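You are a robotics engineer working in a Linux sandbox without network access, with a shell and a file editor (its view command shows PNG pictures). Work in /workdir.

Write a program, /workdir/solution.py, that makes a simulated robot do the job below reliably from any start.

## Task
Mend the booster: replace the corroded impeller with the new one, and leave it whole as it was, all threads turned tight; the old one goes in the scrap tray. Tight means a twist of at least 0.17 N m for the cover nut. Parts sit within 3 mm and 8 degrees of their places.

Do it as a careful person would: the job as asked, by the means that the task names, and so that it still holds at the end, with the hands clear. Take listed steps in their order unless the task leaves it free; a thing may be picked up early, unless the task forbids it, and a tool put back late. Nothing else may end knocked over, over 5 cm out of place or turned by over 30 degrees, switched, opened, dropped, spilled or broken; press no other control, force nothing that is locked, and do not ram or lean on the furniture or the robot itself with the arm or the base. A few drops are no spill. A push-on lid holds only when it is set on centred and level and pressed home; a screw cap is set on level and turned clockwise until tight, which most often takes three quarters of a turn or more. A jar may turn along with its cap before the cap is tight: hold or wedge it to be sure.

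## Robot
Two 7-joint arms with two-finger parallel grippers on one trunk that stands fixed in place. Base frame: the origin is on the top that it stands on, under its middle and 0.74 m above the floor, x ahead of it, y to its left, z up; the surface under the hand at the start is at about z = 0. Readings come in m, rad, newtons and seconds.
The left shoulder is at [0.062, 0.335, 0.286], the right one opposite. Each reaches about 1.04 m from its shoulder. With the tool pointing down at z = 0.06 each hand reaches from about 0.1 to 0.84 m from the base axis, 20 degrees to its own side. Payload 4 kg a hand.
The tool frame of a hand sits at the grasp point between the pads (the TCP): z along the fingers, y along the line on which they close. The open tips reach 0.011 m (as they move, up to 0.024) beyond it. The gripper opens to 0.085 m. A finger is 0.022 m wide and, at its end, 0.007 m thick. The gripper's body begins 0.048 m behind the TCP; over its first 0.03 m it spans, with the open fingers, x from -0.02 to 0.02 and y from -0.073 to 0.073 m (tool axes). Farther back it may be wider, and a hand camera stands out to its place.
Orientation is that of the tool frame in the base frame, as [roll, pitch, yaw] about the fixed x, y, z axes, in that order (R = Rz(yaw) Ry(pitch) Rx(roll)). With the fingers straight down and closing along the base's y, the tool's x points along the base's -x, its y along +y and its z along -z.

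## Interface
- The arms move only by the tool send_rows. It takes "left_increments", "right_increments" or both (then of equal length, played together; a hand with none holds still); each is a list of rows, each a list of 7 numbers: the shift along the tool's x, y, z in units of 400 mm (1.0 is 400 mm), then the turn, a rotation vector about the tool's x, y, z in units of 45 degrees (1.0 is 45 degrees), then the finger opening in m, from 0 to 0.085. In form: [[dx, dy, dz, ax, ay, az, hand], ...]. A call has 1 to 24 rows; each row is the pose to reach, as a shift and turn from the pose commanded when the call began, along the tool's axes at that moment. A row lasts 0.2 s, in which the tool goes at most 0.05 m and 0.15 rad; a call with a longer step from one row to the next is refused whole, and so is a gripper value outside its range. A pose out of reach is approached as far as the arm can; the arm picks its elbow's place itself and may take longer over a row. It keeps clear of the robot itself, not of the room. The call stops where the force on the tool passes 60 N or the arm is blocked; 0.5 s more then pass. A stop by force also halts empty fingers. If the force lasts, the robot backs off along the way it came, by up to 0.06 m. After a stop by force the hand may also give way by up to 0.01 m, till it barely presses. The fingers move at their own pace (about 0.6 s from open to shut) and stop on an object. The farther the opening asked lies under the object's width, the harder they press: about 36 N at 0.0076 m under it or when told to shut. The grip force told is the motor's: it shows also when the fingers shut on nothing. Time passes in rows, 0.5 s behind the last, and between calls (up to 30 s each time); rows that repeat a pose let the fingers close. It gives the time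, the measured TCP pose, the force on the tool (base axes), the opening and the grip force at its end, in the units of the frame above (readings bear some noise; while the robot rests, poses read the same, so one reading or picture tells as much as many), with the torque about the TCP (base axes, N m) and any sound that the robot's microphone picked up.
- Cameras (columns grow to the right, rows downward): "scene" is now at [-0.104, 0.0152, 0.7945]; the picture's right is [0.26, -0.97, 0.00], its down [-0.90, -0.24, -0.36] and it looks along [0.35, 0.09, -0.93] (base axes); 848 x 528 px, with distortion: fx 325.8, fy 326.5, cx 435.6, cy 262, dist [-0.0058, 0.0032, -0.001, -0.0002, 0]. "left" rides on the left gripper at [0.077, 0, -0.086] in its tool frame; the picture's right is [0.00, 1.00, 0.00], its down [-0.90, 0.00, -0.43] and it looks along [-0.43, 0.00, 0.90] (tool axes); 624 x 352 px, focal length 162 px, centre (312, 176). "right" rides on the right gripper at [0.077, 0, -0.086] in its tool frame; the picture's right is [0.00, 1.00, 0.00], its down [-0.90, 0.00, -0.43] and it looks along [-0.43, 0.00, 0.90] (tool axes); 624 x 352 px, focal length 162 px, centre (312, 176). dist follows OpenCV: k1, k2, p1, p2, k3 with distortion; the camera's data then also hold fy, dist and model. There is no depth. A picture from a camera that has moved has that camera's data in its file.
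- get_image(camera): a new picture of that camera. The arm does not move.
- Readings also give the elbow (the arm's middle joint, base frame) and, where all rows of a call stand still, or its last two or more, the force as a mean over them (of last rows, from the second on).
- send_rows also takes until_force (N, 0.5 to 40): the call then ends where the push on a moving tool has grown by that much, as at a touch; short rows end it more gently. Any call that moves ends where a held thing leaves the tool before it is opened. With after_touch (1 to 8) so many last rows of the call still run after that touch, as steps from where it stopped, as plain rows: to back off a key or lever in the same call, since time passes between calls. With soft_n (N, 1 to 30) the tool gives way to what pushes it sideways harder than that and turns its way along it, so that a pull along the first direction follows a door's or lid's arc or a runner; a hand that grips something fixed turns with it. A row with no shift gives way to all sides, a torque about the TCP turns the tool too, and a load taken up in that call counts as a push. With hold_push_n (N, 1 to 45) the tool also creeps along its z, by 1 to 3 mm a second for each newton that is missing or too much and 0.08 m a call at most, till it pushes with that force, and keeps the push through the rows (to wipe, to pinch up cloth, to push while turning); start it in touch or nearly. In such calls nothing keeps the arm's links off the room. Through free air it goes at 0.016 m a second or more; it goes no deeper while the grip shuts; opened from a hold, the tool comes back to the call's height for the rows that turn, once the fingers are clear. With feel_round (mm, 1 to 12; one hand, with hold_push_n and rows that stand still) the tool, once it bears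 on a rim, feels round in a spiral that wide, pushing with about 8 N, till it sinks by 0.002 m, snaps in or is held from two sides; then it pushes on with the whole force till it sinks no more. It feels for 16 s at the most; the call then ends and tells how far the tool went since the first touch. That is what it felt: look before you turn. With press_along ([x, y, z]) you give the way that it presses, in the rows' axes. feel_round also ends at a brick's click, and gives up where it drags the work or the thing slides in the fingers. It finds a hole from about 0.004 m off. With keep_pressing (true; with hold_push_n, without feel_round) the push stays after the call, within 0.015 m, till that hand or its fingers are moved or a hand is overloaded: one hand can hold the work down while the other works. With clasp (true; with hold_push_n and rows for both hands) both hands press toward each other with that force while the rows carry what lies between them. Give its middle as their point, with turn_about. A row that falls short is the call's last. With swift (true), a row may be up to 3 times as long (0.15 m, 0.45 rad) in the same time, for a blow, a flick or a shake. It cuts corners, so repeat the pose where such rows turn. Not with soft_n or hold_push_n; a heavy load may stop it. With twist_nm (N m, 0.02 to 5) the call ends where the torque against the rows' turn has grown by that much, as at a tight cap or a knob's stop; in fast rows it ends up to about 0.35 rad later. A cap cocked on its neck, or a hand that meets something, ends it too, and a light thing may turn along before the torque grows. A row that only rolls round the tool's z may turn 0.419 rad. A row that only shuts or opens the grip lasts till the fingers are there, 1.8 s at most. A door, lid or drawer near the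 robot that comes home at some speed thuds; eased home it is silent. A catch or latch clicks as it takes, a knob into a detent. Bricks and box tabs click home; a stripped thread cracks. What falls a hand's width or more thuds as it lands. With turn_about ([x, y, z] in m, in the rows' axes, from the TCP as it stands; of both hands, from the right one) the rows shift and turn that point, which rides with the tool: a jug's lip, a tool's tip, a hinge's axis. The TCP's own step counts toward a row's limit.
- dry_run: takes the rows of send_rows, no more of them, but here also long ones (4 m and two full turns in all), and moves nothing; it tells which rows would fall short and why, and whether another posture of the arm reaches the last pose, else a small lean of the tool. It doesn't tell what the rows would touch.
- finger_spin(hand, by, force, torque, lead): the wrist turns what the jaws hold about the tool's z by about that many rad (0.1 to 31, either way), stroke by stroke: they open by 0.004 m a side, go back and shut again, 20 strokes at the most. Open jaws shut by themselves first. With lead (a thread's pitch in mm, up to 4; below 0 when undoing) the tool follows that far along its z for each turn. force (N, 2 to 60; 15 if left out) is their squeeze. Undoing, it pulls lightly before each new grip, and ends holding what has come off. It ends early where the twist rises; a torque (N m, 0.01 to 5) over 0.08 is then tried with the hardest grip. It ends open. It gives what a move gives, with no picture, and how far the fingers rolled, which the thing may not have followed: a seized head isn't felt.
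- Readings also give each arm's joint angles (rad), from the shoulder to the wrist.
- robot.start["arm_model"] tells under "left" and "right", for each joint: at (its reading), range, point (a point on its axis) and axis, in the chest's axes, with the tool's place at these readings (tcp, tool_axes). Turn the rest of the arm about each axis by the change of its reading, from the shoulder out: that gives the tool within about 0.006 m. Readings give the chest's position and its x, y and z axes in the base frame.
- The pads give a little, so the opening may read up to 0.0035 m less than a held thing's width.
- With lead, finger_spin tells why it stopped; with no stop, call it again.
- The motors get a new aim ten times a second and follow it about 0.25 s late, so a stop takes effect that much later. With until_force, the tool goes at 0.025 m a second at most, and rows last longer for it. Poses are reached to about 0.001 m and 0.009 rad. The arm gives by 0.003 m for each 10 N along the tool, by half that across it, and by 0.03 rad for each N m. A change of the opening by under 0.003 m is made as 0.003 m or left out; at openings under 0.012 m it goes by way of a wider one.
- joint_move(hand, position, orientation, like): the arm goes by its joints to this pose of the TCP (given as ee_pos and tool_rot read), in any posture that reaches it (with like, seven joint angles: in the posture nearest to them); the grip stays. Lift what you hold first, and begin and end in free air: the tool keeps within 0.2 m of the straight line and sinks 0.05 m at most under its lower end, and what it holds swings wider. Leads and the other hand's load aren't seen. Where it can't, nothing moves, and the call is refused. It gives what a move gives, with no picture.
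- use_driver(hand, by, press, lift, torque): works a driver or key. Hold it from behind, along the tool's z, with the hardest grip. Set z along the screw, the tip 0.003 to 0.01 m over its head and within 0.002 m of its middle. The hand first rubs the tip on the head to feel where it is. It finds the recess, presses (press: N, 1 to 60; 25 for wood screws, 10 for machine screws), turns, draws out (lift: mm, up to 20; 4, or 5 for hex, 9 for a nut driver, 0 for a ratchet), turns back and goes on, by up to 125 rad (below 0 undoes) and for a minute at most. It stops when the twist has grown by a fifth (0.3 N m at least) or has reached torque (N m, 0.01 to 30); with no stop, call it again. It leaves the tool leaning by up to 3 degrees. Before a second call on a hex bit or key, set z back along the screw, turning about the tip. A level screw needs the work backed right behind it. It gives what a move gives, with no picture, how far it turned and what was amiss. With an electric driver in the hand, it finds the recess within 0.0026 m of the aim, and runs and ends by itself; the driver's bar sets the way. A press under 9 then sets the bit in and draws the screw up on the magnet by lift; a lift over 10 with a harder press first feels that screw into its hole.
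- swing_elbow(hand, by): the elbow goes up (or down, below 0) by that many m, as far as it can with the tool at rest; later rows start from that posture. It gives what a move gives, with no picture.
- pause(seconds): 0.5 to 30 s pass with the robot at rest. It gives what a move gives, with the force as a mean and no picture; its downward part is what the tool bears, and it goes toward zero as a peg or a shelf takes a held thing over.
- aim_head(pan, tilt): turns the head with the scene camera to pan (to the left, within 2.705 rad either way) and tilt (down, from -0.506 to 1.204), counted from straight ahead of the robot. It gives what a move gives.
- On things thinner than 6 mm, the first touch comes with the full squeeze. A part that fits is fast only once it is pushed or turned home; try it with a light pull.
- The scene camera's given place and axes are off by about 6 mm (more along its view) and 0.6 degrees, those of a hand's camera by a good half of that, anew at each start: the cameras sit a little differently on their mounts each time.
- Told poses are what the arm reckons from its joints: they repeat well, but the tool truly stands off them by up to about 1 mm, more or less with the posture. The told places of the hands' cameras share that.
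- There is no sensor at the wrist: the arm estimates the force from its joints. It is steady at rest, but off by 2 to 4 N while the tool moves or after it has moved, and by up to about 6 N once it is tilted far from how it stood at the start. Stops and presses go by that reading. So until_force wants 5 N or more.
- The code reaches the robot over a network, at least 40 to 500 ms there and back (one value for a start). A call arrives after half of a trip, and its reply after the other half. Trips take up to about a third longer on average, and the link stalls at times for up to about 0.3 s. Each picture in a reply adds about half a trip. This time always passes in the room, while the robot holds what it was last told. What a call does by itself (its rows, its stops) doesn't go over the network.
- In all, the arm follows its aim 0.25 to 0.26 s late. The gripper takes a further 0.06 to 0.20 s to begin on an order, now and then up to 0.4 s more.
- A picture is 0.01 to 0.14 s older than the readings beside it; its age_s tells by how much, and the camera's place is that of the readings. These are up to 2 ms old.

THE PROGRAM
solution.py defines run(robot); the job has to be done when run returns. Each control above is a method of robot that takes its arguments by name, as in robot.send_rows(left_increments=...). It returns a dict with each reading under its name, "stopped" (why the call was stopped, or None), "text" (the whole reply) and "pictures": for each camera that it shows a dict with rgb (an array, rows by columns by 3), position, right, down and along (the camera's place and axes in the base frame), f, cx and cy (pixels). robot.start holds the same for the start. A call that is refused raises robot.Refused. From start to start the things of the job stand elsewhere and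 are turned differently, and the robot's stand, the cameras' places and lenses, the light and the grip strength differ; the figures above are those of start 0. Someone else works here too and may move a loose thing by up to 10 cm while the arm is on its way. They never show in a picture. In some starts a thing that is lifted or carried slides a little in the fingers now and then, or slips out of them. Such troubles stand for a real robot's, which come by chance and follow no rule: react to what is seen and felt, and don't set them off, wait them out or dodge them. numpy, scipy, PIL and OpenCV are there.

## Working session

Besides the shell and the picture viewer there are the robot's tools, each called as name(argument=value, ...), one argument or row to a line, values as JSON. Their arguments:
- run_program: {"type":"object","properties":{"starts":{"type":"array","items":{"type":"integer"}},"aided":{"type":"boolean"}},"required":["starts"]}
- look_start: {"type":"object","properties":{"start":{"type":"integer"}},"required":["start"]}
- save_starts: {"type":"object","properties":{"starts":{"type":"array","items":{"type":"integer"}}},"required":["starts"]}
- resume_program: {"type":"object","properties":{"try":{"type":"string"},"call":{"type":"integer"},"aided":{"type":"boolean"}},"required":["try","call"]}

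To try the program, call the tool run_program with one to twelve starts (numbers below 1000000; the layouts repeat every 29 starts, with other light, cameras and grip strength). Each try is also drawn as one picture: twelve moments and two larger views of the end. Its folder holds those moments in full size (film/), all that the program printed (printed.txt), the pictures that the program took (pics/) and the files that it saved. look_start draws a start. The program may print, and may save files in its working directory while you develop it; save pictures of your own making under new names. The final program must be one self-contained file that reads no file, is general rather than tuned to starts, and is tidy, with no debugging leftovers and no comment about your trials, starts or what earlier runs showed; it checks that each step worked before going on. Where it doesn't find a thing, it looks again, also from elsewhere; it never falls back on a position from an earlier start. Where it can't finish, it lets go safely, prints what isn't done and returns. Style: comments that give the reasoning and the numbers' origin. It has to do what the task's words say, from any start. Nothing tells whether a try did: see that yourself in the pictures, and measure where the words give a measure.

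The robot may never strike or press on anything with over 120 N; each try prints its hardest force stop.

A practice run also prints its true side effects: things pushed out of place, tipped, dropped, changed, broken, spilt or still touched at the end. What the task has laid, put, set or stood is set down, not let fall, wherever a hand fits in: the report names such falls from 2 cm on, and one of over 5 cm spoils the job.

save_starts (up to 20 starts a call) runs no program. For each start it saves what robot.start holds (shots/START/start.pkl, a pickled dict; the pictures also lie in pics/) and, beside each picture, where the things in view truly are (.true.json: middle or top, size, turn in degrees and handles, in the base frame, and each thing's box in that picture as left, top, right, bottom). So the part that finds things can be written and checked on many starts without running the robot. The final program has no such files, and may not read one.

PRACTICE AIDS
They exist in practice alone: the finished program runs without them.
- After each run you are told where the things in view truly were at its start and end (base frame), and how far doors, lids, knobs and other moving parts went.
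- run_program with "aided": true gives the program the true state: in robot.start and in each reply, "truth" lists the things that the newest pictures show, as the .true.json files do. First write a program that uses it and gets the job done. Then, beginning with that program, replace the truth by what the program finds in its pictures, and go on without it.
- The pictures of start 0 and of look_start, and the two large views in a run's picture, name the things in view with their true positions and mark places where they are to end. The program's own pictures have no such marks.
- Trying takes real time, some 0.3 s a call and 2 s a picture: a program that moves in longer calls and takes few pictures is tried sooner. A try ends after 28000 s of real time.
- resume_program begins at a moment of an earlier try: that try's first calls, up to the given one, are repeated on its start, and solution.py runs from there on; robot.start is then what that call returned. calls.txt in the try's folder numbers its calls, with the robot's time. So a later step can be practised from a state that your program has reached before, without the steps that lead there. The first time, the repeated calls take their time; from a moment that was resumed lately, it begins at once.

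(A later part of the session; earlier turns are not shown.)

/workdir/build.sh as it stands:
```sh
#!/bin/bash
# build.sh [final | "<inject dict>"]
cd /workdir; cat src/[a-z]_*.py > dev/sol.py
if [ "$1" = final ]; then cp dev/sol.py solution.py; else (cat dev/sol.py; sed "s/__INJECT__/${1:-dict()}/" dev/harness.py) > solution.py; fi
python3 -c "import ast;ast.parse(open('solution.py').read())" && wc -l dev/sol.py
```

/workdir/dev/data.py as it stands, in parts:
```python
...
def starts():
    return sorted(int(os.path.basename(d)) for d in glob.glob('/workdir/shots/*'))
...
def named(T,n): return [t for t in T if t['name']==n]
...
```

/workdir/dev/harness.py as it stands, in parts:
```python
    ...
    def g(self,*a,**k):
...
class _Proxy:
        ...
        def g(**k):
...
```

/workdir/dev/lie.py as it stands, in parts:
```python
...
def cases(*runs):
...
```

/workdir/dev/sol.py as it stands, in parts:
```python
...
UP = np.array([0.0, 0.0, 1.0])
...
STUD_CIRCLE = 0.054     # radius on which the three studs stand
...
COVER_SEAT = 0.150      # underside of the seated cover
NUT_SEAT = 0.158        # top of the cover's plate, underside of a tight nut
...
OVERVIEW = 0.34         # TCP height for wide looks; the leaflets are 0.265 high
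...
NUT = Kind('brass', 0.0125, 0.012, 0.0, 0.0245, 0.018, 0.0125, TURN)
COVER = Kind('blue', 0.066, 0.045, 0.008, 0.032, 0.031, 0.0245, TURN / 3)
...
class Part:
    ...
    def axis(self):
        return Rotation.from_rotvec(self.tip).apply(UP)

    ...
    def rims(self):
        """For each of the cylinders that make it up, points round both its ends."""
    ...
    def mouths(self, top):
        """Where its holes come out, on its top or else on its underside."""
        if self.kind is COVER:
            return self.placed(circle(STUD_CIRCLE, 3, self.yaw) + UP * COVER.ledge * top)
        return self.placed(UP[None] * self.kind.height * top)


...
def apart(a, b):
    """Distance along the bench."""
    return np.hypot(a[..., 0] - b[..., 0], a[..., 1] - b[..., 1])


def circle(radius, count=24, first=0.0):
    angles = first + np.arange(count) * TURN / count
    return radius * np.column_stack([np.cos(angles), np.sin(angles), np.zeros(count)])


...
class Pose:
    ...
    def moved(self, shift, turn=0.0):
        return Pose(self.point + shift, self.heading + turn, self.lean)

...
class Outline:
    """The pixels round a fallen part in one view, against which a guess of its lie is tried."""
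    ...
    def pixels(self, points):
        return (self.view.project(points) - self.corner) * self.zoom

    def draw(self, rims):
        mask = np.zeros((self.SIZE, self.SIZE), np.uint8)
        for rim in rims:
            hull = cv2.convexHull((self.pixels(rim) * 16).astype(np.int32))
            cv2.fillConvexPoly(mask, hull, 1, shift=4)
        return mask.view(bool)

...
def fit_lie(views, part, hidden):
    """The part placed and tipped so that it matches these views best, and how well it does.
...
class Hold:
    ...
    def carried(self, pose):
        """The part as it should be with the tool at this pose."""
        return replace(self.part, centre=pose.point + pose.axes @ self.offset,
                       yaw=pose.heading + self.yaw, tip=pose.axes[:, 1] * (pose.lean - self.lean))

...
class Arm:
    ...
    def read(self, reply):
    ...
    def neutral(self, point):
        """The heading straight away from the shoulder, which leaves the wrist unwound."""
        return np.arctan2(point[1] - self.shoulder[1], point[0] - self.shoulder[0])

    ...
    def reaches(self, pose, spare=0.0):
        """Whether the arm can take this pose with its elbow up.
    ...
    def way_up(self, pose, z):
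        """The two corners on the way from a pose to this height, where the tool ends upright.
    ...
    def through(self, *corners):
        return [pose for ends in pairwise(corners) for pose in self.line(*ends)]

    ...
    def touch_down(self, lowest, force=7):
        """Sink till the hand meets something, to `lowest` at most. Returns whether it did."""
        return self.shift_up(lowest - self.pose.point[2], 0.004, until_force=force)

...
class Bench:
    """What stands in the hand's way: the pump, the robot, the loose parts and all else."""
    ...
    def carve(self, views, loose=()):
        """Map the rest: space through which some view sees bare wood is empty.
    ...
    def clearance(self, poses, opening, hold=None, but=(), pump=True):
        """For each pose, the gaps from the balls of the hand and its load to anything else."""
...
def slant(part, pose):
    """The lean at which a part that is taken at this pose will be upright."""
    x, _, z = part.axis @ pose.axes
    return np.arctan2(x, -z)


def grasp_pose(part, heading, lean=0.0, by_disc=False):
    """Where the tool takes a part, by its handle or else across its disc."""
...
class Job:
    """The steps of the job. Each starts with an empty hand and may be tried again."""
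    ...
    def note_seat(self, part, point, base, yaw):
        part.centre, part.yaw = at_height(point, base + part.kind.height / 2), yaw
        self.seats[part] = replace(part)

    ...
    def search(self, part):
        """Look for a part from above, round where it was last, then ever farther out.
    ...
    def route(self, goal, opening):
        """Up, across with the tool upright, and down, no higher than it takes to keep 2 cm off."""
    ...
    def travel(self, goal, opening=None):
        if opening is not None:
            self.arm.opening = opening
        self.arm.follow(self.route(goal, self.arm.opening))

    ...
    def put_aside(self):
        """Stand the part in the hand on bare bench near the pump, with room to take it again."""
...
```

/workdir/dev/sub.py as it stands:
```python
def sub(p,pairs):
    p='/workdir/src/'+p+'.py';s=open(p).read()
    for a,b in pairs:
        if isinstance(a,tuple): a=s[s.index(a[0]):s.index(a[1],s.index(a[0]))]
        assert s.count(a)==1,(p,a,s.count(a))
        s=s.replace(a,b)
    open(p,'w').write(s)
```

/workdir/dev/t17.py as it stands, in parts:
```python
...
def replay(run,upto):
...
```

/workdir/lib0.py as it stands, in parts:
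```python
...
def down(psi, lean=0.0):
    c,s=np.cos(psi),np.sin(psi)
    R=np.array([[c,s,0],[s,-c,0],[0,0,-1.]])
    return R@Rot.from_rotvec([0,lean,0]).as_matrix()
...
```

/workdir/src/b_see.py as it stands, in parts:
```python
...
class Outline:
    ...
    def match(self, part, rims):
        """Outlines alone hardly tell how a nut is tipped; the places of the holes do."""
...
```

```bash
cd /workdir; cat > dev/t30.py <<'E'
from lie import *
import sol
def old(self,part,rims):
    sight=self.view.position-part.centre;facing=part.axis@sight/np.linalg.norm(sight)
    holes=ndimage.map_coordinates(self.holes,self.pixels(part.mouths(facing>0)).T[::-1],order=1).mean()
    return self.weights[self.draw(rims)].sum()+abs(facing)*holes
new=sol.Outline.match
def desc(f,m,t):
    d=np.linalg.norm(f.centre-np.array(t['centre']))*1e3 if t else 999
    return 'm%5.2f d%5.1f b%5.1f t%3.0f'%(m,d,f.base*1e3,np.degrees(np.arccos(f.axis[2]))),d
n=same=0
for run,e,p,o,t,views in cases(*sys.argv[1:]):
    if p.kind is COVER: continue
    try: V=views()
    except Exception as x: continue
    H=e.get('hidden') or [(list(x.rims()),[]) for x in o]
    sol.Outline.match=old;f0,m0=fit_lie(V,p,H)
    per=[old(Outline(v,p,H),f0,f0.rims()) for v in V];n+=1
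    if min(per)>0.05: same+=1;continue
    sol.Outline.match=new;f1,m1=fit_lie(V,p,H)
    print(run[:12],e['n'],p.name[:6],np.round(f1.centre,2),'|',desc(f0,m0,t)[0],'|',desc(f1,m1,t)[0],'| T',t and t.get('tilt'),np.round(per,1),flush=True)
print(n,same)
E
cd dev; (timeout 560 python3 t30.py 025 027 028 033 > /tmp/a.txt 2>&1 &) ; timeout 560 python3 t30.py 023 024 026 029 031 > /tmp/b.txt 2>&1; sleep 5; cat /tmp/a.txt /tmp/b.txt | cut -c1-150
```

```text
025_start79 524 third  [0.39 0.65 0.01] | m 0.60 d  0.6 b  0.0 t  5 | m 0.78 d  0.7 b  0.0 t  5 | T 0 [ 1.   1.1  1.  -0.8]
033_start118 163 second [0.46 0.   0.01] | m-0.38 d  3.6 b  0.0 t 92 | m 0.10 d  2.3 b  0.0 t 90 | T 180 [-0.7 -0.7 -0.7  0.4]
033_start118 185 second [0.46 0.01 0.01] | m 0.01 d 47.8 b  0.0 t  0 | m 0.04 d  2.1 b  0.0 t 95 | T 180 [0. 0. 0. 0.]
033_start118 218 second [0.46 0.01 0.01] | m-0.27 d  7.2 b  0.0 t 90 | m 0.04 d  1.7 b  0.0 t 87 | T 180 [-0.4 -0.1 -0.5 -0. ]
033_start118 270 second [0.46 0.   0.01] | m-0.13 d  3.2 b  0.0 t 90 | m 0.17 d  3.0 b  0.0 t 80 | T 180 [-0.6 -0.7  0.5  0.3]
033_start118 295 second [0.46 0.   0.01] | m-0.03 d 68.4 b 44.6 t  0 | m 0.18 d  3.0 b  0.0 t 79 | T 180 [0. 0. 0. 0.]
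82 76
031_start124 500 corrod [0.32 0.28 0.23] | m 0.56 d999.0 b215.9 t  0 | m 0.56 d999.0 b215.9 t  0 | T None [0.  0.  1.8]
96 95
```

```bash
cd /workdir; grep -h -B1 -E "slipped out of the hand|gone from its stud" runs/0{1[6-9],2?,3?}_*/log.txt | grep " go " | sed 's/.* w \([0-9.]*\) .*/\1/' | sort -n | uniq -c | tr '\n' ';'; echo; grep -h -B1 -E "is not between" runs/0{1[6-9],2?,3?}_*/log.txt | grep " go " | sed 's/.* w \([0-9.]*\) .*/\1/' | sort -n | uniq -c | tr '\n' ';'; awk '$1>=280 && $1<=330' runs/033_start124/log.txt | grep -E "measure|spot_again|!!|> grip|until_force|fit_lie| w 0\.0[0-2]" | cut -c1-190 | sed 's/q7.*el [0-9.]*//; s/Q \[.*//' | head -20;  awk '$1>=255 && $1<=292' runs/033_start124/log.txt | grep -E "measure|spot_again|!!|> |fit_lie" | cut -c1-190
```

```text
    161 0.0;      2 0.0067;      1 0.0136;      1 0.0152;      1 0.0157;      1 0.0159;      1 0.0229;
     18 0.0;      1 0.0211;      4 0.0218;      1 0.0221;      1 0.028;      1 0.0352; 283  585.4  go r 7 [ 0.2519 -0.1301  0.1932] h0.005 F [1.9, 1.2, -2.8] Tz 0.07 w 0.034 37.6  {'until_force': 8} stopped in row 7 (right hand): the force on the tool change
 289  590.9    > spot_again <first nut [ 0.4106 -0.1893  0.009 ] -82.6> ..
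 289  590.9    < spot_again True <first nut [ 0.4101 -0.1896  0.009 ] -82.6>TRUE d=[-0.9  0.4  0. ] yaw -10.0 tilt 0
 289  590.9    measure first nut c=1.58 d [ 1.48 -0.88] dyaw 82.6 <first nut [ 0.4116 -0.1905  0.009 ] 0.0> TRUE d=[ 0.6 -0.5  0. ] yaw -10.0 tilt 0
 289  590.9    > grip <first nut [ 0.4116 -0.1905  0.009 ] 0.0> ([ 0.412 -0.19   0.031] h-0.79 l0.00) 0.025
 291  596.4     go r 15 [ 0.4119 -0.1904  0.0307] h-0.789 F [-0.1, 1.5, 1.1] Tz 0.04 w 0.0484 0.0  {'until_force': 10} 
 292  597.7     !! grip Astray the first nut is not between the fingers
 293  599.1  go r 1 [ 0.4119 -0.1904  0.0308] h-0.789 F [0.0, 1.6, 1.2] Tz 0.04 w 0.0139 0.0   
 294  603.6   go r 16 [ 0.3891 -0.4357  0.4255] h-0.293 F [-0.2, 1.6, 0.7] Tz 0.06 w 0.0139 0.0   
 295  605.2   go r 0 [ 0.3907 -0.4351  0.4259] h-0.293 F [-0.5, 1.4, 1.7] Tz 0.06 w 0.0139 0.2  {'jm': 1} 
 325  641.2    fit_lie 4 (<first nut [ 0.4144 -0.2765  0.0092] 17.4 axis [ 0.02 -0.02  1.  ]>,1.299) base 0.0000 TRUE d=[0.4 0.5 0.2] yaw -9.0 tilt 0 3.2s
 330  650.2    > spot_again <first nut [ 0.4144 -0.2765  0.009 ] 17.4> ..
 330  650.2    < spot_again True <first nut [ 0.4133 -0.2763  0.009 ] 17.4>TRUE d=[-0.7  0.7  0. ] yaw -9.0 tilt 0
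 330  650.2    measure first nut c=1.43 d [ 1.27 -0.54] dyaw -17.4 <first nut [ 0.4146 -0.2768  0.009 ] 0.0> TRUE d=[0.6 0.2 0. ] yaw -9.0 tilt 0
 330  650.2    > grip <first nut [ 0.4146 -0.2768  0.009 ] 0.0> ([ 0.415 -0.277  0.031] h-0.26 l0.00) 0.025
 256  546.6  > see_in_hand 0.004 inf
 258  546.6   measure new impeller c=2.30 d [0.14 0.11] dyaw 0.5 <new impeller [ 0.3515 -0.3305  0.0115] -83.4> TRUE d=[ 0.5 -0.5 -0.5] yaw -84.0 tilt 0
 258  546.6  < see_in_hand <new impeller [ 0.3515 -0.3305  0.0115] -83.4> 
 260  553.4  > check_hold
 260  553.4   > see_in_hand 0.001 0.050
 262  553.4    measure new impeller c=1.46 d [ 0.33 -0.4 ] dyaw -0.6 <new impeller [ 0.2521 -0.1299  0.2034] -0.3> TRUE d=[ 1.1  0.1 -0.6] yaw -1.0 tilt 1
 262  553.4   < see_in_hand <new impeller [ 0.2521 -0.1299  0.2034] -0.3> 
 266  560.0 > fit <cover [ 0.5104 -0.2502  0.0155] 150.4>
 266  560.0  > pick <cover [ 0.5104 -0.2502  0.0155] 150.4>
 266  560.0   > plan_grasp <cover [ 0.5104 -0.2502  0.0155] 150.4> (0.000,0.200,0.350,0.500,0.650,0.800,0.900,1.050)
 270  564.9   > spot_again <cover [ 0.5104 -0.2502  0.0155] 150.4> ..
 270  564.9   < spot_again True <cover [ 0.5144 -0.2525  0.0155] 150.4>TRUE d=[ 4.1 -2.2 -0.5] yaw -120.0 tilt 0
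 270  564.9   measure cover c=0.71 d [-3.62  2.34] dyaw -0.7 <cover [ 0.5108 -0.2502  0.0155] 149.7> TRUE d=[ 0.5  0.2 -0.5] yaw -120.0 tilt 0
 270  564.9   > grip <cover [ 0.5108 -0.2502  0.0155] 149.7> ([ 0.511 -0.25   0.043] h-0.53 l0.00) 0.032
 273  572.3  > see_in_hand 0.004 inf
 275  572.3   measure cover c=1.00 d [0.27 0.37] dyaw 0.1 <cover [ 0.5109 -0.2501  0.0155] 149.8> TRUE d=[ 0.7  0.2 -0.5] yaw -120.0 tilt 0
 275  572.3  < see_in_hand <cover [ 0.5109 -0.2501  0.0155] 149.8> 
 277  579.5  > check_hold
 277  579.5   > see_in_hand 0.001 0.050
 279  579.5    measure cover c=1.15 d [ 0.29 -0.17] dyaw 0.0 <cover [ 0.2523 -0.1306  0.2156] 180.1> TRUE d=[0.6 0.4 0.6] yaw -90.0 tilt 0
 279  579.5   < see_in_hand <cover [ 0.2523 -0.1306  0.2156] 180.1> 
 285  587.5 > screw_on <first nut [ 0.4106 -0.1893  0.009 ] -82.6>
 285  587.5  > stroke <first nut [ 0.1968 -0.1299  0.167 ] 0.0>
 285  587.5  > start_nut <first nut [ 0.4106 -0.1893  0.009 ] -82.6> -1.266 3.234
 285  587.5   > pick <first nut [ 0.4106 -0.1893  0.009 ] -82.6>
 285  587.5    > plan_grasp <first nut [ 0.4106 -0.1893  0.009 ] -82.6> (0.000,0.200,0.350,0.500,0.650,0.800,0.900,1.050)
 289  590.9    > spot_again <first nut [ 0.4106 -0.1893  0.009 ] -82.6> ..
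 289  590.9    < spot_again True <first nut [ 0.4101 -0.1896  0.009 ] -82.6>TRUE d=[-0.9  0.4  0. ] yaw -10.0 tilt 0
 289  590.9    measure first nut c=1.58 d [ 1.48 -0.88] dyaw 82.6 <first nut [ 0.4116 -0.1905  0.009 ] 0.0> TRUE d=[ 0.6 -0.5  0. ] yaw -10.0 tilt 0
 289  590.9    > grip <first nut [ 0.4116 -0.1905  0.009 ] 0.0> ([ 0.412 -0.19   0.031] h-0.79 l0.00) 0.025
 292  597.7     !! grip Astray the first nut is not between the fingers
 292  597.7 > back_off
```

```bash
cd /workdir; python3 - <<'E'
import sys; sys.path.insert(0,'dev')
from sub import sub
sub('c_arm',[
("""        \"\"\"Whether the fingers have shut further than any part lets them.\"\"\"
        return self.width < 0.012
""","""        \"\"\"Whether the fingers have shut further than the thinnest disc, of 7 mm, lets them.\"\"\"
        return self.width < 0.003
"""),
("""    lean: float         # the tool's lean at which it is upright
""","""    lean: float         # the tool's lean at which it is upright
    width: float        # between the pads
"""),
])
sub('d_job',[
("""        self.take(part, replace(part, centre=centre), slant(part, grasp))

    def take(self, part, seen, lean=0.0):
""","""        self.take(part, replace(part, centre=centre), slant(part, grasp), width)

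    def take(self, part, seen, lean=0.0, width=None):
"""),
("""                             seen.yaw - pose.heading, lean)
""","""                             seen.yaw - pose.heading, lean, width or part.kind.width)
"""),
("""        self.travel(pose.moved(UP * 0.04))
        touched = arm.touch_down(pose.point[2] - 0.01, force=6)
        # A part that has slid hangs up to some 8 mm lower than it is thought to.
        if touched and arm.pose.point[2] < pose.point[2] + 0.012:
""","""        # A part that has slid hangs up to some 8 mm lower than it is thought to, and a disc
        # that has swung round between the pads by nearly its diameter.
        slack = 0.012 if abs(arm.width - hold.width) < 0.007 else 0.06
        self.travel(pose.moved(UP * (slack + 0.028)))
        touched = arm.touch_down(pose.point[2] - 0.01, force=6)
        if touched and arm.pose.point[2] < pose.point[2] + slack:
"""),
("scores, misses, best, found = [], [], 0.2, None","scores, misses, best, found = [], [], 0.08, None"),
("        as little as 0.25 where other things half hide it, which counts if there is no better.","        as little as 0.1 where other things half hide it, which counts if there is no better."),
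])
E
./build.sh "dict(corroded=1,max=1,span=(0.13,0.21),tail=0.0,seed=5)"
```

```text
1586 dev/sol.py
```

run_program(
  starts=[122,118],
  aided=true,
)

```text
start 122: the program ran to its end; ended at 629 s after 362 calls; force stops 0; side effects: booster nut2 on the floor; picture: runs/034_start122/film.png
truly, at the start (base frame, m): new impeller middle [0.003, -0.126, 0.012], turned 123.0 degrees; pump cover middle [0.189, -0.08, 0.166], turned -90.0 degrees; cover nut middle [0.227, -0.127, 0.167], turned -90.0 degrees; cover nut middle [0.227, -0.033, 0.167], turned -90.0 degrees; cover nut middle [0.146, -0.08, 0.167], turned -90.0 degrees; booster scrap top [0.21, 0.12, 0.004], turned -90.0 degrees; leaflet middle [0.396, 0.036, 0.133], turned -94.0 degrees; thumb nut middle [0.289, -0.392, 0.008], turned -90.0 degrees; thumb nut middle [0.232, -0.392, 0.008], turned -90.0 degrees; thumb nut middle [0.346, -0.392, 0.008], turned -90.0 degrees
truly, at the end (base frame, m): new impeller middle [0.003, -0.126, 0.012], turned 123.0 degrees; pump cover middle [0.189, -0.08, 0.166], turned -90.0 degrees; cover nut middle [0.36, -0.301, 0.009], turned -145.0 degrees; cover nut middle [0.44, -0.299, 0.009], turned -88.0 degrees; booster scrap top [0.21, 0.12, 0.004], turned -90.0 degrees; white slat middle [0.365, -0.535, 0.033], turned -90.0 degrees; green slat middle [0.323, -0.535, 0.033], turned -90.0 degrees; thumb nut middle [0.346, -0.392, 0.008], turned -90.0 degrees; white slat middle [0.281, -0.535, 0.033], turned -90.0 degrees; thumb nut middle [0.289, -0.392, 0.008], turned -90.0 degrees; white slat middle [0.239, -0.535, 0.033], turned -90.0 degrees; thumb nut middle [0.232, -0.392, 0.008], turned -90.0 degrees
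220 third nut slipped out of the hand; 288 third nut is lost or out of reach; 357 third nut is lost or out of reach; Stopped, as the third nut is lost or out of reach. Not done: take the third nut off; take the cover off; lay the corroded impeller in the tray; fit the new impeller; fit the cover; screw the first nut tight; screw the second nut tight; screw the third nut tight
clock 629.4

start 118: the program ran to its end; ended at 1240 s after 598 calls; force stops 0; side effects: none; picture: runs/034_start118/film.png
truly, at the start (base frame, m): new impeller middle [0.309, -0.196, 0.012], turned -3.0 degrees; pump cover middle [0.239, -0.03, 0.166], turned -90.0 degrees; cover nut middle [0.277, -0.077, 0.167], turned -90.0 degrees; cover nut middle [0.277, 0.017, 0.167], turned -90.0 degrees; cover nut middle [0.196, -0.03, 0.167], turned -90.0 degrees; booster scrap top [0.26, 0.17, 0.004], turned -90.0 degrees; leaflet middle [0.485, 0.202, 0.133], turned -96.0 degrees; thumb nut middle [0.339, -0.342, 0.008], turned -90.0 degrees; thumb nut middle [0.282, -0.342, 0.008], turned -90.0 degrees; thumb nut middle [0.396, -0.342, 0.008], turned -90.0 degrees; thumb nut middle [0.225, -0.342, 0.008], turned -90.0 degrees; scrap tray middle [0.26, 0.17, 0.014], turned -90.0 degrees
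truly, at the end (base frame, m): new impeller middle [0.25, -0.03, 0.153], turned 0.0 degrees; pump cover middle [0.24, -0.03, 0.166], turned -90.0 degrees; cover nut middle [0.277, -0.077, 0.167], turned 112.0 degrees; cover nut middle [0.277, 0.017, 0.167], turned 113.0 degrees; cover nut middle [0.196, -0.03, 0.167], turned 94.0 degrees; corroded impeller middle [0.26, 0.173, 0.016], turned -5.0 degrees; booster scrap top [0.262, 0.174, 0.004], turned -90.0 degrees; white slat middle [0.415, -0.485, 0.033], turned -90.0 degrees; green slat middle [0.373, -0.485, 0.033], turned -90.0 degrees; white slat middle [0.331, -0.485, 0.033], turned -90.0 degrees; white slat middle [0.289, -0.485, 0.033], turned -90.0 degrees; green slat middle [0.247, -0.485, 0.033], turned -90.0 degrees; leaflet middle [0.485, 0.202, 0.133], turned -96.0 degrees; thumb nut middle [0.396, -0.342, 0.008], turned -90.0 degrees; slat board middle [0.31, -0.485, 0.009], turned -90.0 degrees; thumb nut middle [0.339, -0.342, 0.008], turned -90.0 degrees
INJ 196 corroded impeller slipped out of the hand; 390 cover slid in the fingers; The booster is mended.
clock 1239.4
```

```bash
cd /workdir; awk '$1>=214 && $1<=221' runs/034_start122/log.txt | cut -c1-300 | sed 's/q7.*el [0-9.]*//; s/Q \[.*//'; cat dev/t24.py
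```

```text
 214  435.2   go r 1 [ 0.1458 -0.0803  0.1944] h-2.772 F [1.2, 2.9, -11.3] Tz -0.07 w 0.0248 39.9   
 215  436.8   go r 1 [ 0.1458 -0.0803  0.1944] h-2.772 F [0.4, 0.5, 0.5] Tz -0.07 w 0.0248 40.4   
 215  436.8  < comes_free False 
 216  442.4  go r 12 [ 0.1452 -0.0805  0.1952] h-0.986 F [-1.2, 0.7, 0.4] Tz 0.02 w 0.0389 0.0   
 217  447.2  go r 12 [ 0.1457 -0.0802  0.1957] h-2.775 F [2.1, 0.9, -0.1] Tz 0.03 w 0.0244 39.7   
 217  447.2  > comes_free
 218  448.0   go r 1 [ 0.1456 -0.0808  0.1989] h-2.773 F [1.3, 0.2, -1.4] Tz -0.13 w 0.0244 40.3   
 218  448.0  < comes_free True 
 218  448.0  > put_aside
 218  448.0   > set_down .. ..
 220  449.8    go r 21 [ 0.1456 -0.0804  0.2859] h-2.775 F [-0.8, 0.3, -2.3] Tz 0.02 w 0.0 31.8   heard: thud stopped in row 4 (right hand): the held thing left the tool; the commanded pose is now the measured one 
 220  449.8    !! set_down Astray the third nut slipped out of the hand
 220  449.8 > back_off
 221  450.8  go r 1 [ 0.1456 -0.0804  0.2857] h-2.775 F [-0.7, 0.0, -2.1] Tz 0.06 w 0.0141 0.0   heard: thud, thud, thud 
 221  450.8  > park
import glob,re,os,collections,numpy as np
C=collections.Counter();N=0;rows=[]
for d in sorted(glob.glob('/workdir/runs/0[2-9][0-9]_*/log.txt')):
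    run=d.split('/')[-2]
    if int(run[:3])<20 or run[:3] in('022','030','032'): continue
    N+=1;L=open(d).read().split('\n');inj={l.split()[0] for l in L if 'INJECT' in l};g=None;path=0;last=None;t0=0
    for i,l in enumerate(L):
        m=re.match(r'\s*(\d+)\s+([\d.]+)\s+go \w \d+ \[(.*?)\].* w (\S+) (\S+)',l)
        if m:
            p=np.array([float(x) for x in m[3].split()]);w,f=float(m[4]),float(m[5])
            if f>20 and w>0.012 and g is None: g=p;t0=float(m[2])
            if f<20: g=None
            last=p;t=float(m[2])
        m=re.match(r'\s*(\d+).*!! \w+ \w+ the (?:first |second |third )?(.*)',l)
        if m and m[1] not in inj:
            C[m[2]]+=1
            if 'slipped' in m[2] and g is not None: rows.append((run,m[2][:8],np.hypot(*(last-g)[:2]),last[2],t-t0))
print(N);[print(v,k) for k,v in C.most_common()]
for k in('nut slip','cover sl','corroded','new impe'): print(k,' '.join('%.2f/%.2f'%r[2:4] for r in rows if r[1]==k))
```

View /workdir/runs/034_start122/film.png

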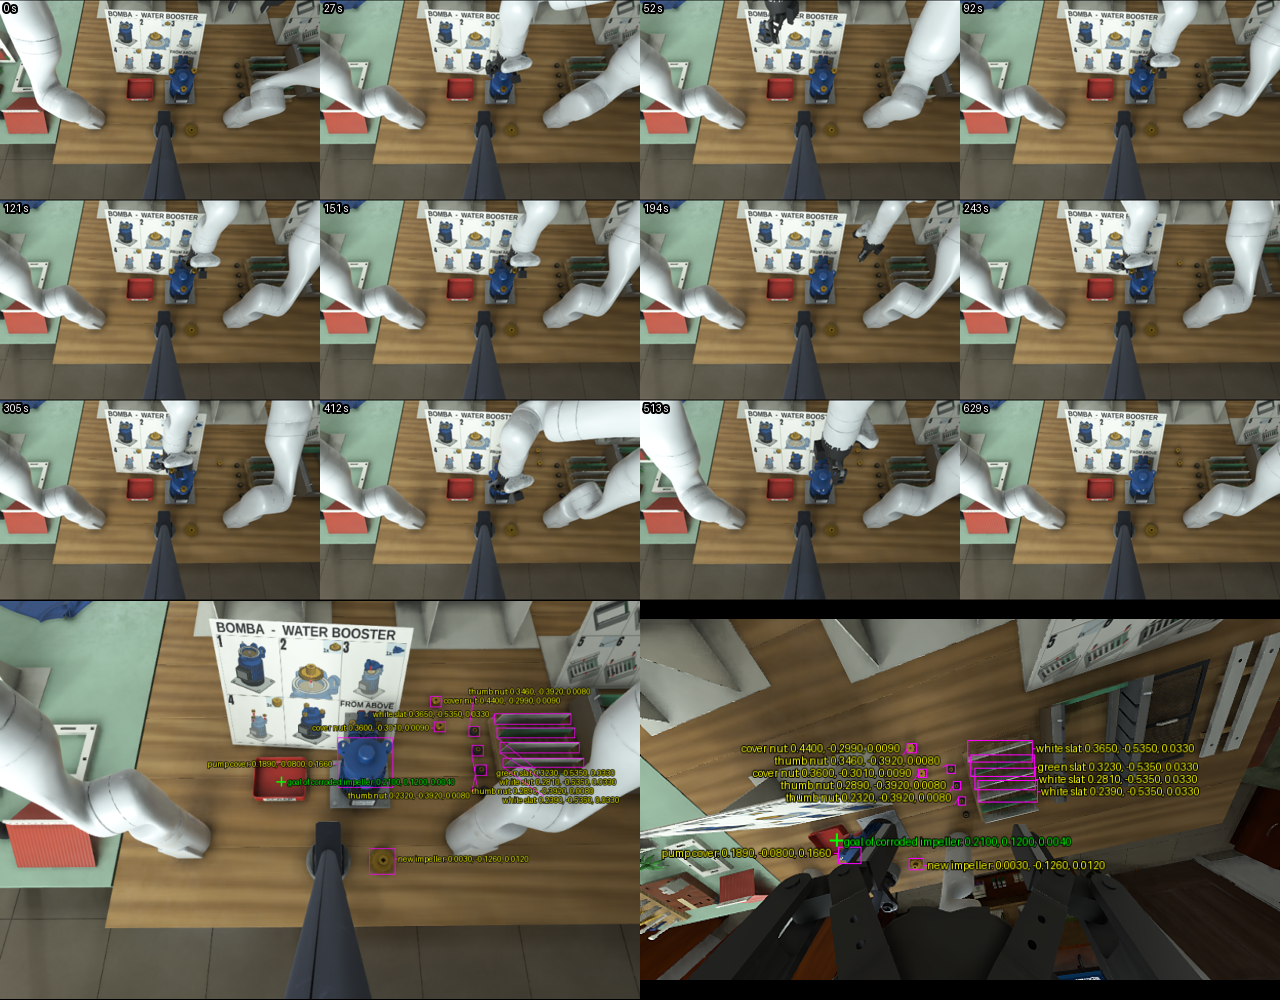

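```bash
cd /workdir; cat > dev/t31.py <<'E'
import glob,re,os,numpy as np
rows=[]
for d in sorted(glob.glob('/workdir/runs/0[0-9][0-9]_*/log.txt')):
    run=d.split('/')[-2]
    if int(run[:3])<12: continue
    L=open(d).read().split('\n');inj={l.split()[0] for l in L if 'INJECT' in l};g=None;last=None;axis=None;prev=None
    for i,l in enumerate(L):
        m=re.search(r'calibrate \(array\(\[(.*?)\]',l)
        if m: axis=np.array([float(x) for x in m[1].split(',')])
        m=re.match(r'\s*(\d+)\s+([\d.]+)\s+go \w (\d+) \[(.*?)\].* w (\S+) (\S+)',l)
        if m:
            p=np.array([float(x) for x in m[4].split()]);w,f=float(m[5]),float(m[6])
            if f>20 and w>0.012 and g is None: g=p;t0=float(m[2])
            if f<20: g=None
            prev=last;last=p;t=float(m[2]);r=re.search(r'stopped in row (\d+)',l);row=r[1] if r else '-';nrow=m[3]
        m=re.match(r'\s*(\d+).*!! \w+ \w+ the (first|second|third) nut slipped',l)
        if m and g is not None and axis is not None:
            land=None
            for l2 in L[i+1:]:
                if 'slipped' in l2: break
                k=re.search(r'fit_lie \d \(<%s nut \[(.*?)\].*TRUE d=\[(.*?)\] yaw \S+ tilt (\S+)'%m[2],l2)
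                if k:
                    dd=np.array([float(x) for x in k[2].split()])/1e3
                    if abs(dd).max()<0.015: land=np.array([float(x) for x in k[1].split()])-dd;tilt=k[3];break
            rows.append((m[1] in inj,np.hypot(*(last-axis)[:2]),run[:13],last[2],np.hypot(*(last-g)[:2]),last[2]-g[2],row+'/'+nrow,None if land is None else (np.hypot(*(land-last)[:2]),land[2],tilt)))
for r in sorted(rows):
    if not r[0]: print('INJ' if r[0] else 'real','%s r%.2f z%.2f moved %.2f dz %.2f row %s'%(r[2],r[1],r[3],r[4],r[5],r[6]),'LOST' if r[7] is None else 'roll %.2f z%.2f t%s'%r[7])
for lo,hi in((0,0.09),(0.09,0.14),(0.14,1)):
  for zl,zh in((0,0.12),(0.12,0.21),(0.21,1)):
    x=[r[7][0] if r[7] else 9 for r in rows if r[0] and lo<=r[1]<hi and zl<=r[3]<zh]
    if x: print('inj r',lo,hi,'z',zl,zh,np.round(sorted(x),2))
E
python3 dev/t31.py
```

```text
real 027_start90 r0.05 z0.25 moved 0.00 dz 0.06 row 3/21 roll 0.00 z0.17 t0
real 027_start90 r0.05 z0.25 moved 0.00 dz 0.06 row 3/21 roll 0.00 z0.17 t0
real 027_start90 r0.05 z0.26 moved 0.00 dz 0.06 row 4/21 roll 0.00 z0.17 t0
real 027_start90 r0.05 z0.25 moved 0.00 dz 0.06 row 4/21 roll 0.00 z0.17 t0
real 027_start90 r0.05 z0.25 moved 0.00 dz 0.06 row 4/21 roll 0.00 z0.17 t0
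real 034_start122 r0.05 z0.29 moved 0.00 dz 0.09 row 4/21 LOST
real 031_start121 r0.06 z0.24 moved 0.30 dz 0.21 row 10/19 roll 0.04 z0.01 t90
real 025_start79 r0.06 z0.22 moved 0.04 dz 0.02 row 4/21 roll 0.04 z0.17 t0
real 025_start72 r0.10 z0.24 moved 0.15 dz 0.21 row 3/12 roll 0.01 z0.01 t0
real 031_start124 r0.10 z0.22 moved 0.05 dz 0.02 row 9/21 roll 0.25 z0.01 t90
real 020_start9 r0.10 z0.22 moved 0.09 dz 0.02 row 7/21 roll 0.19 z0.01 t180
real 018_start15 r0.12 z0.24 moved 0.03 dz 0.21 row 18/21 LOST
real 020_start9 r0.12 z0.18 moved 0.06 dz 0.15 row 17/21 roll 0.11 z0.01 t180
real 018_start15 r0.12 z0.19 moved 0.00 dz 0.16 row 9/21 LOST
real 028_start91 r0.13 z0.24 moved 0.04 dz 0.21 row 17/21 roll 0.01 z0.01 t0
real 024_start65 r0.13 z0.24 moved 0.05 dz 0.21 row 15/21 roll 0.02 z0.01 t0
real 025_start70 r0.15 z0.22 moved 0.14 dz 0.02 row 9/20 roll 0.04 z0.01 t0
real 029_start94 r0.15 z0.24 moved 0.03 dz 0.21 row 13/21 roll 0.24 z0.01 t180
real 025_start78 r0.15 z0.24 moved 0.20 dz 0.04 row 13/21 roll 0.03 z0.01 t0
real 019_start10 r0.16 z0.24 moved 0.20 dz 0.04 row 20/21 LOST
real 029_start94 r0.16 z0.20 moved 0.00 dz 0.17 row 8/21 roll 0.01 z0.01 t0
real 018_start15 r0.17 z0.24 moved 0.01 dz 0.21 row 12/21 LOST
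real 029_start94 r0.17 z0.08 moved 0.12 dz 0.05 row 9/9 roll 0.06 z0.01 t130
real 033_start124 r0.17 z0.18 moved 0.00 dz 0.14 row 7/21 roll 0.01 z0.01 t41
real 029_start94 r0.17 z0.09 moved 0.02 dz 0.06 row 9/13 roll 0.02 z0.01 t180
real 024_start60 r0.17 z0.14 moved 0.00 dz 0.10 row 5/21 roll 0.05 z0.01 t90
real 026_start83 r0.17 z0.15 moved 0.00 dz 0.12 row 6/21 roll 0.01 z0.01 t0
real 020_start15 r0.18 z0.14 moved 0.00 dz 0.11 row 5/21 roll 0.00 z0.01 t0
real 024_start65 r0.18 z0.09 moved 0.23 dz -0.10 row 21/21 roll 0.00 z0.01 t0
real 024_start67 r0.18 z0.23 moved 0.23 dz 0.03 row 17/21 roll 0.00 z0.01 t0
real 029_start97 r0.19 z0.22 moved 0.00 dz 0.18 row 9/21 roll 0.03 z0.01 t90
real 031_start125 r0.19 z0.14 moved 0.00 dz 0.10 row 5/21 roll 0.01 z0.01 t0
real 031_start125 r0.21 z0.05 moved 0.15 dz -0.14 row 6/13 roll 0.00 z0.01 t0
real 029_start97 r0.23 z0.09 moved 0.00 dz 0.06 row 5/21 roll 0.02 z0.01 t90
real 033_start118 r0.25 z0.22 moved 0.21 dz 0.02 row 14/19 roll 0.16 z0.01 t180
real 029_start94 r0.25 z0.26 moved 0.14 dz 0.23 row 21/21 roll 0.02 z0.01 t180
real 028_start91 r0.26 z0.17 moved 0.25 dz 0.14 row 11/15 roll 0.12 z0.01 t180
inj r 0 0.09 z 0.12 0.21 [0. 0. 0.]
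inj r 0 0.09 z 0.21 1 [0.   0.   0.   0.   0.01 0.02 0.11 0.18 9.   9.   9.  ]
inj r 0.09 0.14 z 0.21 1 [0.02 0.03 9.  ]
inj r 0.14 1 z 0 0.12 [0.   0.   0.   0.   0.   0.   0.01]
inj r 0.14 1 z 0.12 0.21 [0. 9. 9.]
inj r 0.14 1 z 0.21 1 [0.   0.   0.   0.02 0.05 0.06 0.07 0.09 0.15 0.17 9.   9.  ]
```

```bash
cd /workdir; cat dev/t22.py; sed -n 1,40p dev/t20.py
```

```text
from t17 import *
import sol,re
class R:
    Refused=Exception
    def __init__(s): s.start=start(starts()[0])
ims=[]
def sim(run,axis,V,way):
    sol.WAY=way
    job=Job(R());job.axis=axis;job.worker=job.arm=arm=min(job.arms,key=lambda a:apart(a.shoulder,axis))
    arm.can_follow=lambda p:True
    job.bench=b=Bench(axis,0.0,[a.shoulder for a in job.arms],job.parts);b.carve(V)
    T=[t for n,ts in pickle.load(open('/workdir/runs/%s/truths.pkl'%run,'rb'))[:12] for t in ts]
    job.tray.centre=np.array(named(T,'scrap tray')[0]['centre']);job.new.centre=np.array(named(T,'new impeller')[0]['centre']);b.carve([],[job.tray,job.new])
    for nut,stud in zip(job.nuts,circle(STUD_CIRCLE,3,np.pi)): job.note_seat(nut,axis+stud,NUT_SEAT,0.)
    job.note_seat(job.cover,axis,COVER_SEAT,np.pi)
    out=[]
    class Done(Exception): pass
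    def travel(goal,opening=None):
        r=job.route(goal,0.04);out.append((goal.point,max(p.point[2] for p in r),r));arm.hold.part.centre=arm.hold.carried(goal.moved(-UP*0.04)).centre;raise Done
    job.travel=travel
    for part in (*job.nuts,job.cover):
        arm.pose=grasp_pose(part,arm.neutral(axis)-(2.2 if part.kind is NUT else 0.9));arm.axes=arm.pose.axes;arm.width=part.kind.width;job.take(part,part)
        try: job.put_aside()
        except Done: pass
    return b,out
ways=[float(x) for x in sys.argv[1].split(',')];rows=[[] for _ in ways]
for run in sys.argv[2:]:
    axis,V=replay(run,60);V=[v for c,v in V if c=='survey'];line=run
    for row,way in zip(rows,ways):
        b,out=sim(run,axis,V,way);h=heights(b)
        im=cv2.applyColorMap(cv2.resize((h[::-1,::-1][20:100,35:115]/0.3*255).astype(np.uint8),None,fx=2.6,fy=2.6,interpolation=0),cv2.COLORMAP_JET)
        px=lambda p:(int((140.5-(p[1]-b.cells[0,0,1])/.01-35)*2.6),int((140.5-(p[0]-b.cells[0,0,0])/.01-20)*2.6))
        for (p,z,r),rad in zip(out,(3,3,3,17)):
            cv2.circle(im,px(p),rad,(255,255,255),1);cv2.polylines(im,[np.array([px(q.point) for q in r])],False,(200,200,200),1)
        row.append(im);line+=' | '+' '.join('%.2f/%.2f'%(apart(p,axis),z) for p,z,r in out)
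    print(line)
cv2.imwrite('/workdir/v/a.png',np.vstack([np.hstack(r[i:i+6]+[r[0]*0]*(6-len(r[i:i+6]))) for i in range(0,len(rows[0]),6) for r in rows]))
from t17 import *
import time
def plate(run):
    for n,T in pickle.load(open('/workdir/runs/%s/truths.pkl'%run,'rb')):
        for t in T:
            if t['name']=='leaflet' and t['centre'][0]<0.6 and t['centre'][1]>-0.2: return t
rows=[[],[]]
for run,upto in [a.split(':') for a in sys.argv[1:]]:
    axis,V=replay(run,int(upto));t=plate(run)
    for row,VV in zip(rows,([v for c,v in V if c=='survey'],[v for c,v in V])):
        b=Bench(axis,0.0,[np.array([.062,.335,.286]),np.array([.062,-.335,.286])],[]);b.carve(VV);t0=time.time();b.carve([]);dt=time.time()-t0;h=heights(b)
        im=cv2.applyColorMap(cv2.resize((h[::-1,::-1][10:110,25:110]/0.3*255).astype(np.uint8),None,fx=3,fy=3,interpolation=0),cv2.COLORMAP_JET)
        a=np.radians(t['yaw']);P=[np.array(t['centre'])+sx*t['size'][0]/2*toward(a)+sy*t['size'][1]/2*toward(a+np.pi/2) for sx,sy in((1,1),(1,-1),(-1,-1),(-1,1))]
        px=[((140.5-(p[1]-b.cells[0,0,1])/.01-25)*3,(140.5-(p[0]-b.cells[0,0,0])/.01-10)*3) for p in P]
        cv2.polylines(im,[np.array(px,np.int32)],True,(255,255,255),1);row.append(im)
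print(dt);cv2.imwrite('/workdir/v/a.png',np.vstack([np.hstack(r) for r in rows]))
```

```bash
cd /workdir; python3 - <<'E'
import sys; sys.path.insert(0,'dev')
from sub import sub
sub('d_job',[
(("    def route(self, goal, opening):","    def travel(self"),
'''    def route(self, goal, opening):
        """Up, across with the tool upright, and down, no higher than it takes to keep 2 cm off.

        A load goes across on a slope where it can: the less it falls, the less far it rolls.
        """
        arm, start = self.arm, self.arm.pose
        ends = np.array([start.point[2], goal.point[2]])
        heights = np.arange(ends.max(), max(ends.max(), OVERVIEW) + 0.05, 0.02)
        for z, dip in product(heights, np.linspace(0.15, 0, 6) if arm.hold else [0.0]):
            # The lower end still begins or ends with 3 cm straight up or down.
            first, last = np.where(ends < ends.max(), np.clip(ends + 0.03, z - dip, z), z)
            # Upright ends give the same corner twice; the arm cuts corners unless it dwells.
            corners = arm.way_up(start, first) + arm.way_up(goal, last)[::-1]
            across = arm.through(*corners)
            if (self.bench.clearance(across, opening, arm.hold).min() > 0.02
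                    and all(arm.reaches(pose) for pose in across[1:])):
                break
        return arm.through(start, *corners, goal)

''')])
E
./build.sh; cd dev; cat > t32.py <<'E'
from t17 import *
import sol,re,time
class R:
    Refused=Exception
    def __init__(s): s.start=start(starts()[0])
def sim(run,axis,V):
    job=Job(R());job.axis=axis;job.worker=job.arm=arm=min(job.arms,key=lambda a:apart(a.shoulder,axis))
    arm.can_follow=lambda p:True
    job.bench=b=Bench(axis,0.0,[a.shoulder for a in job.arms],job.parts);b.carve(V)
    T=[t for n,ts in pickle.load(open('/workdir/runs/%s/truths.pkl'%run,'rb'))[:12] for t in ts]
    job.tray.centre=np.array(named(T,'scrap tray')[0]['centre']);job.new.centre=np.array(named(T,'new impeller')[0]['centre']);b.carve([],[job.tray,job.new])
    for nut,stud in zip(job.nuts,circle(STUD_CIRCLE,3,np.pi)): job.note_seat(nut,axis+stud,NUT_SEAT,0.)
    job.note_seat(job.cover,axis,COVER_SEAT,np.pi)
    out=[]
    class Done(Exception): pass
    def travel(goal,opening=None):
        t=time.process_time();r=job.route(goal,arm.width);out.append((np.array([arm.pose.point]+[p.point for p in r]),time.process_time()-t));arm.hold.part.centre=arm.hold.carried(goal.moved(-UP*0.04)).centre;raise Done
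    job.travel=travel
    for part in (*job.nuts,job.cover):
        arm.pose=grasp_pose(part,arm.neutral(axis)-(2.2 if part.kind is NUT else 0.9)).moved(UP*(0.009 if part.kind is NUT else 0.03));arm.axes=arm.pose.axes;arm.width=part.kind.width;job.take(part,replace(part,centre=part.centre+UP*(0.009 if part.kind is NUT else 0.03)))
        try: job.put_aside()
        except Done: pass
    return out
im=np.full((400,1200,3),255,np.uint8);A=[]
for run in sys.argv[1:]:
    axis,V=replay(run,60);V=[v for c,v in V if c=='survey'];out=sim(run,axis,V);line=run
    for k,(P,t) in enumerate(out):
        d=np.linalg.norm(np.diff(P,axis=0),axis=1);hi=d[(P[1:,2]+P[:-1,2])/2>0.165].sum();A.append((d.sum(),hi))
        line+=' | L%.2f hi%.2f top%.2f %.1fs'%(d.sum(),hi,P[:,2].max(),t)
        s=np.concatenate([[0],np.cumsum(np.linalg.norm(np.diff(P[:,:2],axis=0),axis=1))])
        cv2.polylines(im,[np.column_stack([300*k+10+s*800,390-P[:,2]*1000]).astype(np.int32)],False,(200,0,0),1)
    print(line)
print(np.mean(A,axis=0));cv2.imwrite('/workdir/v/a.png',im)
E
R=$(cd ../runs; ls -d 031_* | tr '\n' ' '); python3 t32.py $R; cp sol.py sol_new.py; cat src_031/[a-z]_*.py > sol.py; cp ../v/a.png ../v/b.png; python3 t32.py $R | tail -1; cp sol_new.py sol.py; python3 -c "
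import cv2,numpy as np
cv2.imwrite('/workdir/v/a.png',np.vstack([cv2.imread('/workdir/v/a.png'),cv2.imread('/workdir/v/b.png')]))"
```

```text
1592 dev/sol.py
031_start116 | L0.43 hi0.33 top0.24 0.1s | L0.34 hi0.24 top0.22 0.1s | L0.29 hi0.19 top0.22 0.2s | L0.52 hi0.44 top0.24 0.1s
031_start117 | L0.43 hi0.33 top0.24 0.2s | L0.27 hi0.18 top0.22 0.1s | L0.42 hi0.32 top0.22 0.1s | L0.52 hi0.44 top0.24 0.1s
031_start118 | L0.44 hi0.34 top0.24 0.1s | L0.33 hi0.22 top0.22 0.1s | L0.40 hi0.31 top0.24 0.1s | L0.50 hi0.41 top0.24 0.1s
031_start119 | L0.42 hi0.32 top0.24 0.1s | L0.34 hi0.24 top0.22 0.1s | L0.39 hi0.30 top0.24 0.1s | L0.67 hi0.60 top0.30 0.3s
031_start120 | L0.44 hi0.34 top0.24 0.1s | L0.29 hi0.19 top0.22 0.1s | L0.39 hi0.30 top0.22 0.1s | L0.49 hi0.40 top0.24 0.1s
031_start121 | L0.45 hi0.35 top0.24 0.1s | L0.35 hi0.25 top0.22 0.1s | L0.59 hi0.50 top0.26 0.2s | L0.56 hi0.48 top0.24 0.1s
031_start122 | L0.51 hi0.41 top0.24 0.1s | L0.52 hi0.42 top0.26 0.2s | L0.78 hi0.69 top0.36 0.6s | L0.83 hi0.74 top0.36 0.6s
031_start123 | L0.42 hi0.33 top0.24 0.2s | L0.29 hi0.19 top0.22 0.1s | L0.36 hi0.27 top0.22 0.1s | L0.45 hi0.36 top0.24 0.1s
031_start124 | L0.43 hi0.33 top0.24 0.2s | L0.29 hi0.19 top0.22 0.1s | L0.41 hi0.31 top0.22 0.1s | L0.47 hi0.39 top0.24 0.1s
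031_start125 | L0.43 hi0.33 top0.24 0.1s | L0.30 hi0.20 top0.22 0.1s | L0.39 hi0.26 top0.24 0.1s | L0.50 hi0.41 top0.24 0.1s
031_start126 | L0.42 hi0.32 top0.24 0.1s | L0.35 hi0.24 top0.22 0.1s | L0.40 hi0.28 top0.24 0.1s | L0.51 hi0.43 top0.24 0.1s
031_start137 | L0.43 hi0.33 top0.24 0.1s | L0.30 hi0.20 top0.22 0.1s | L0.42 hi0.32 top0.22 0.1s | L0.52 hi0.44 top0.24 0.1s
[0.437 0.342]
[0.454 0.359]
```

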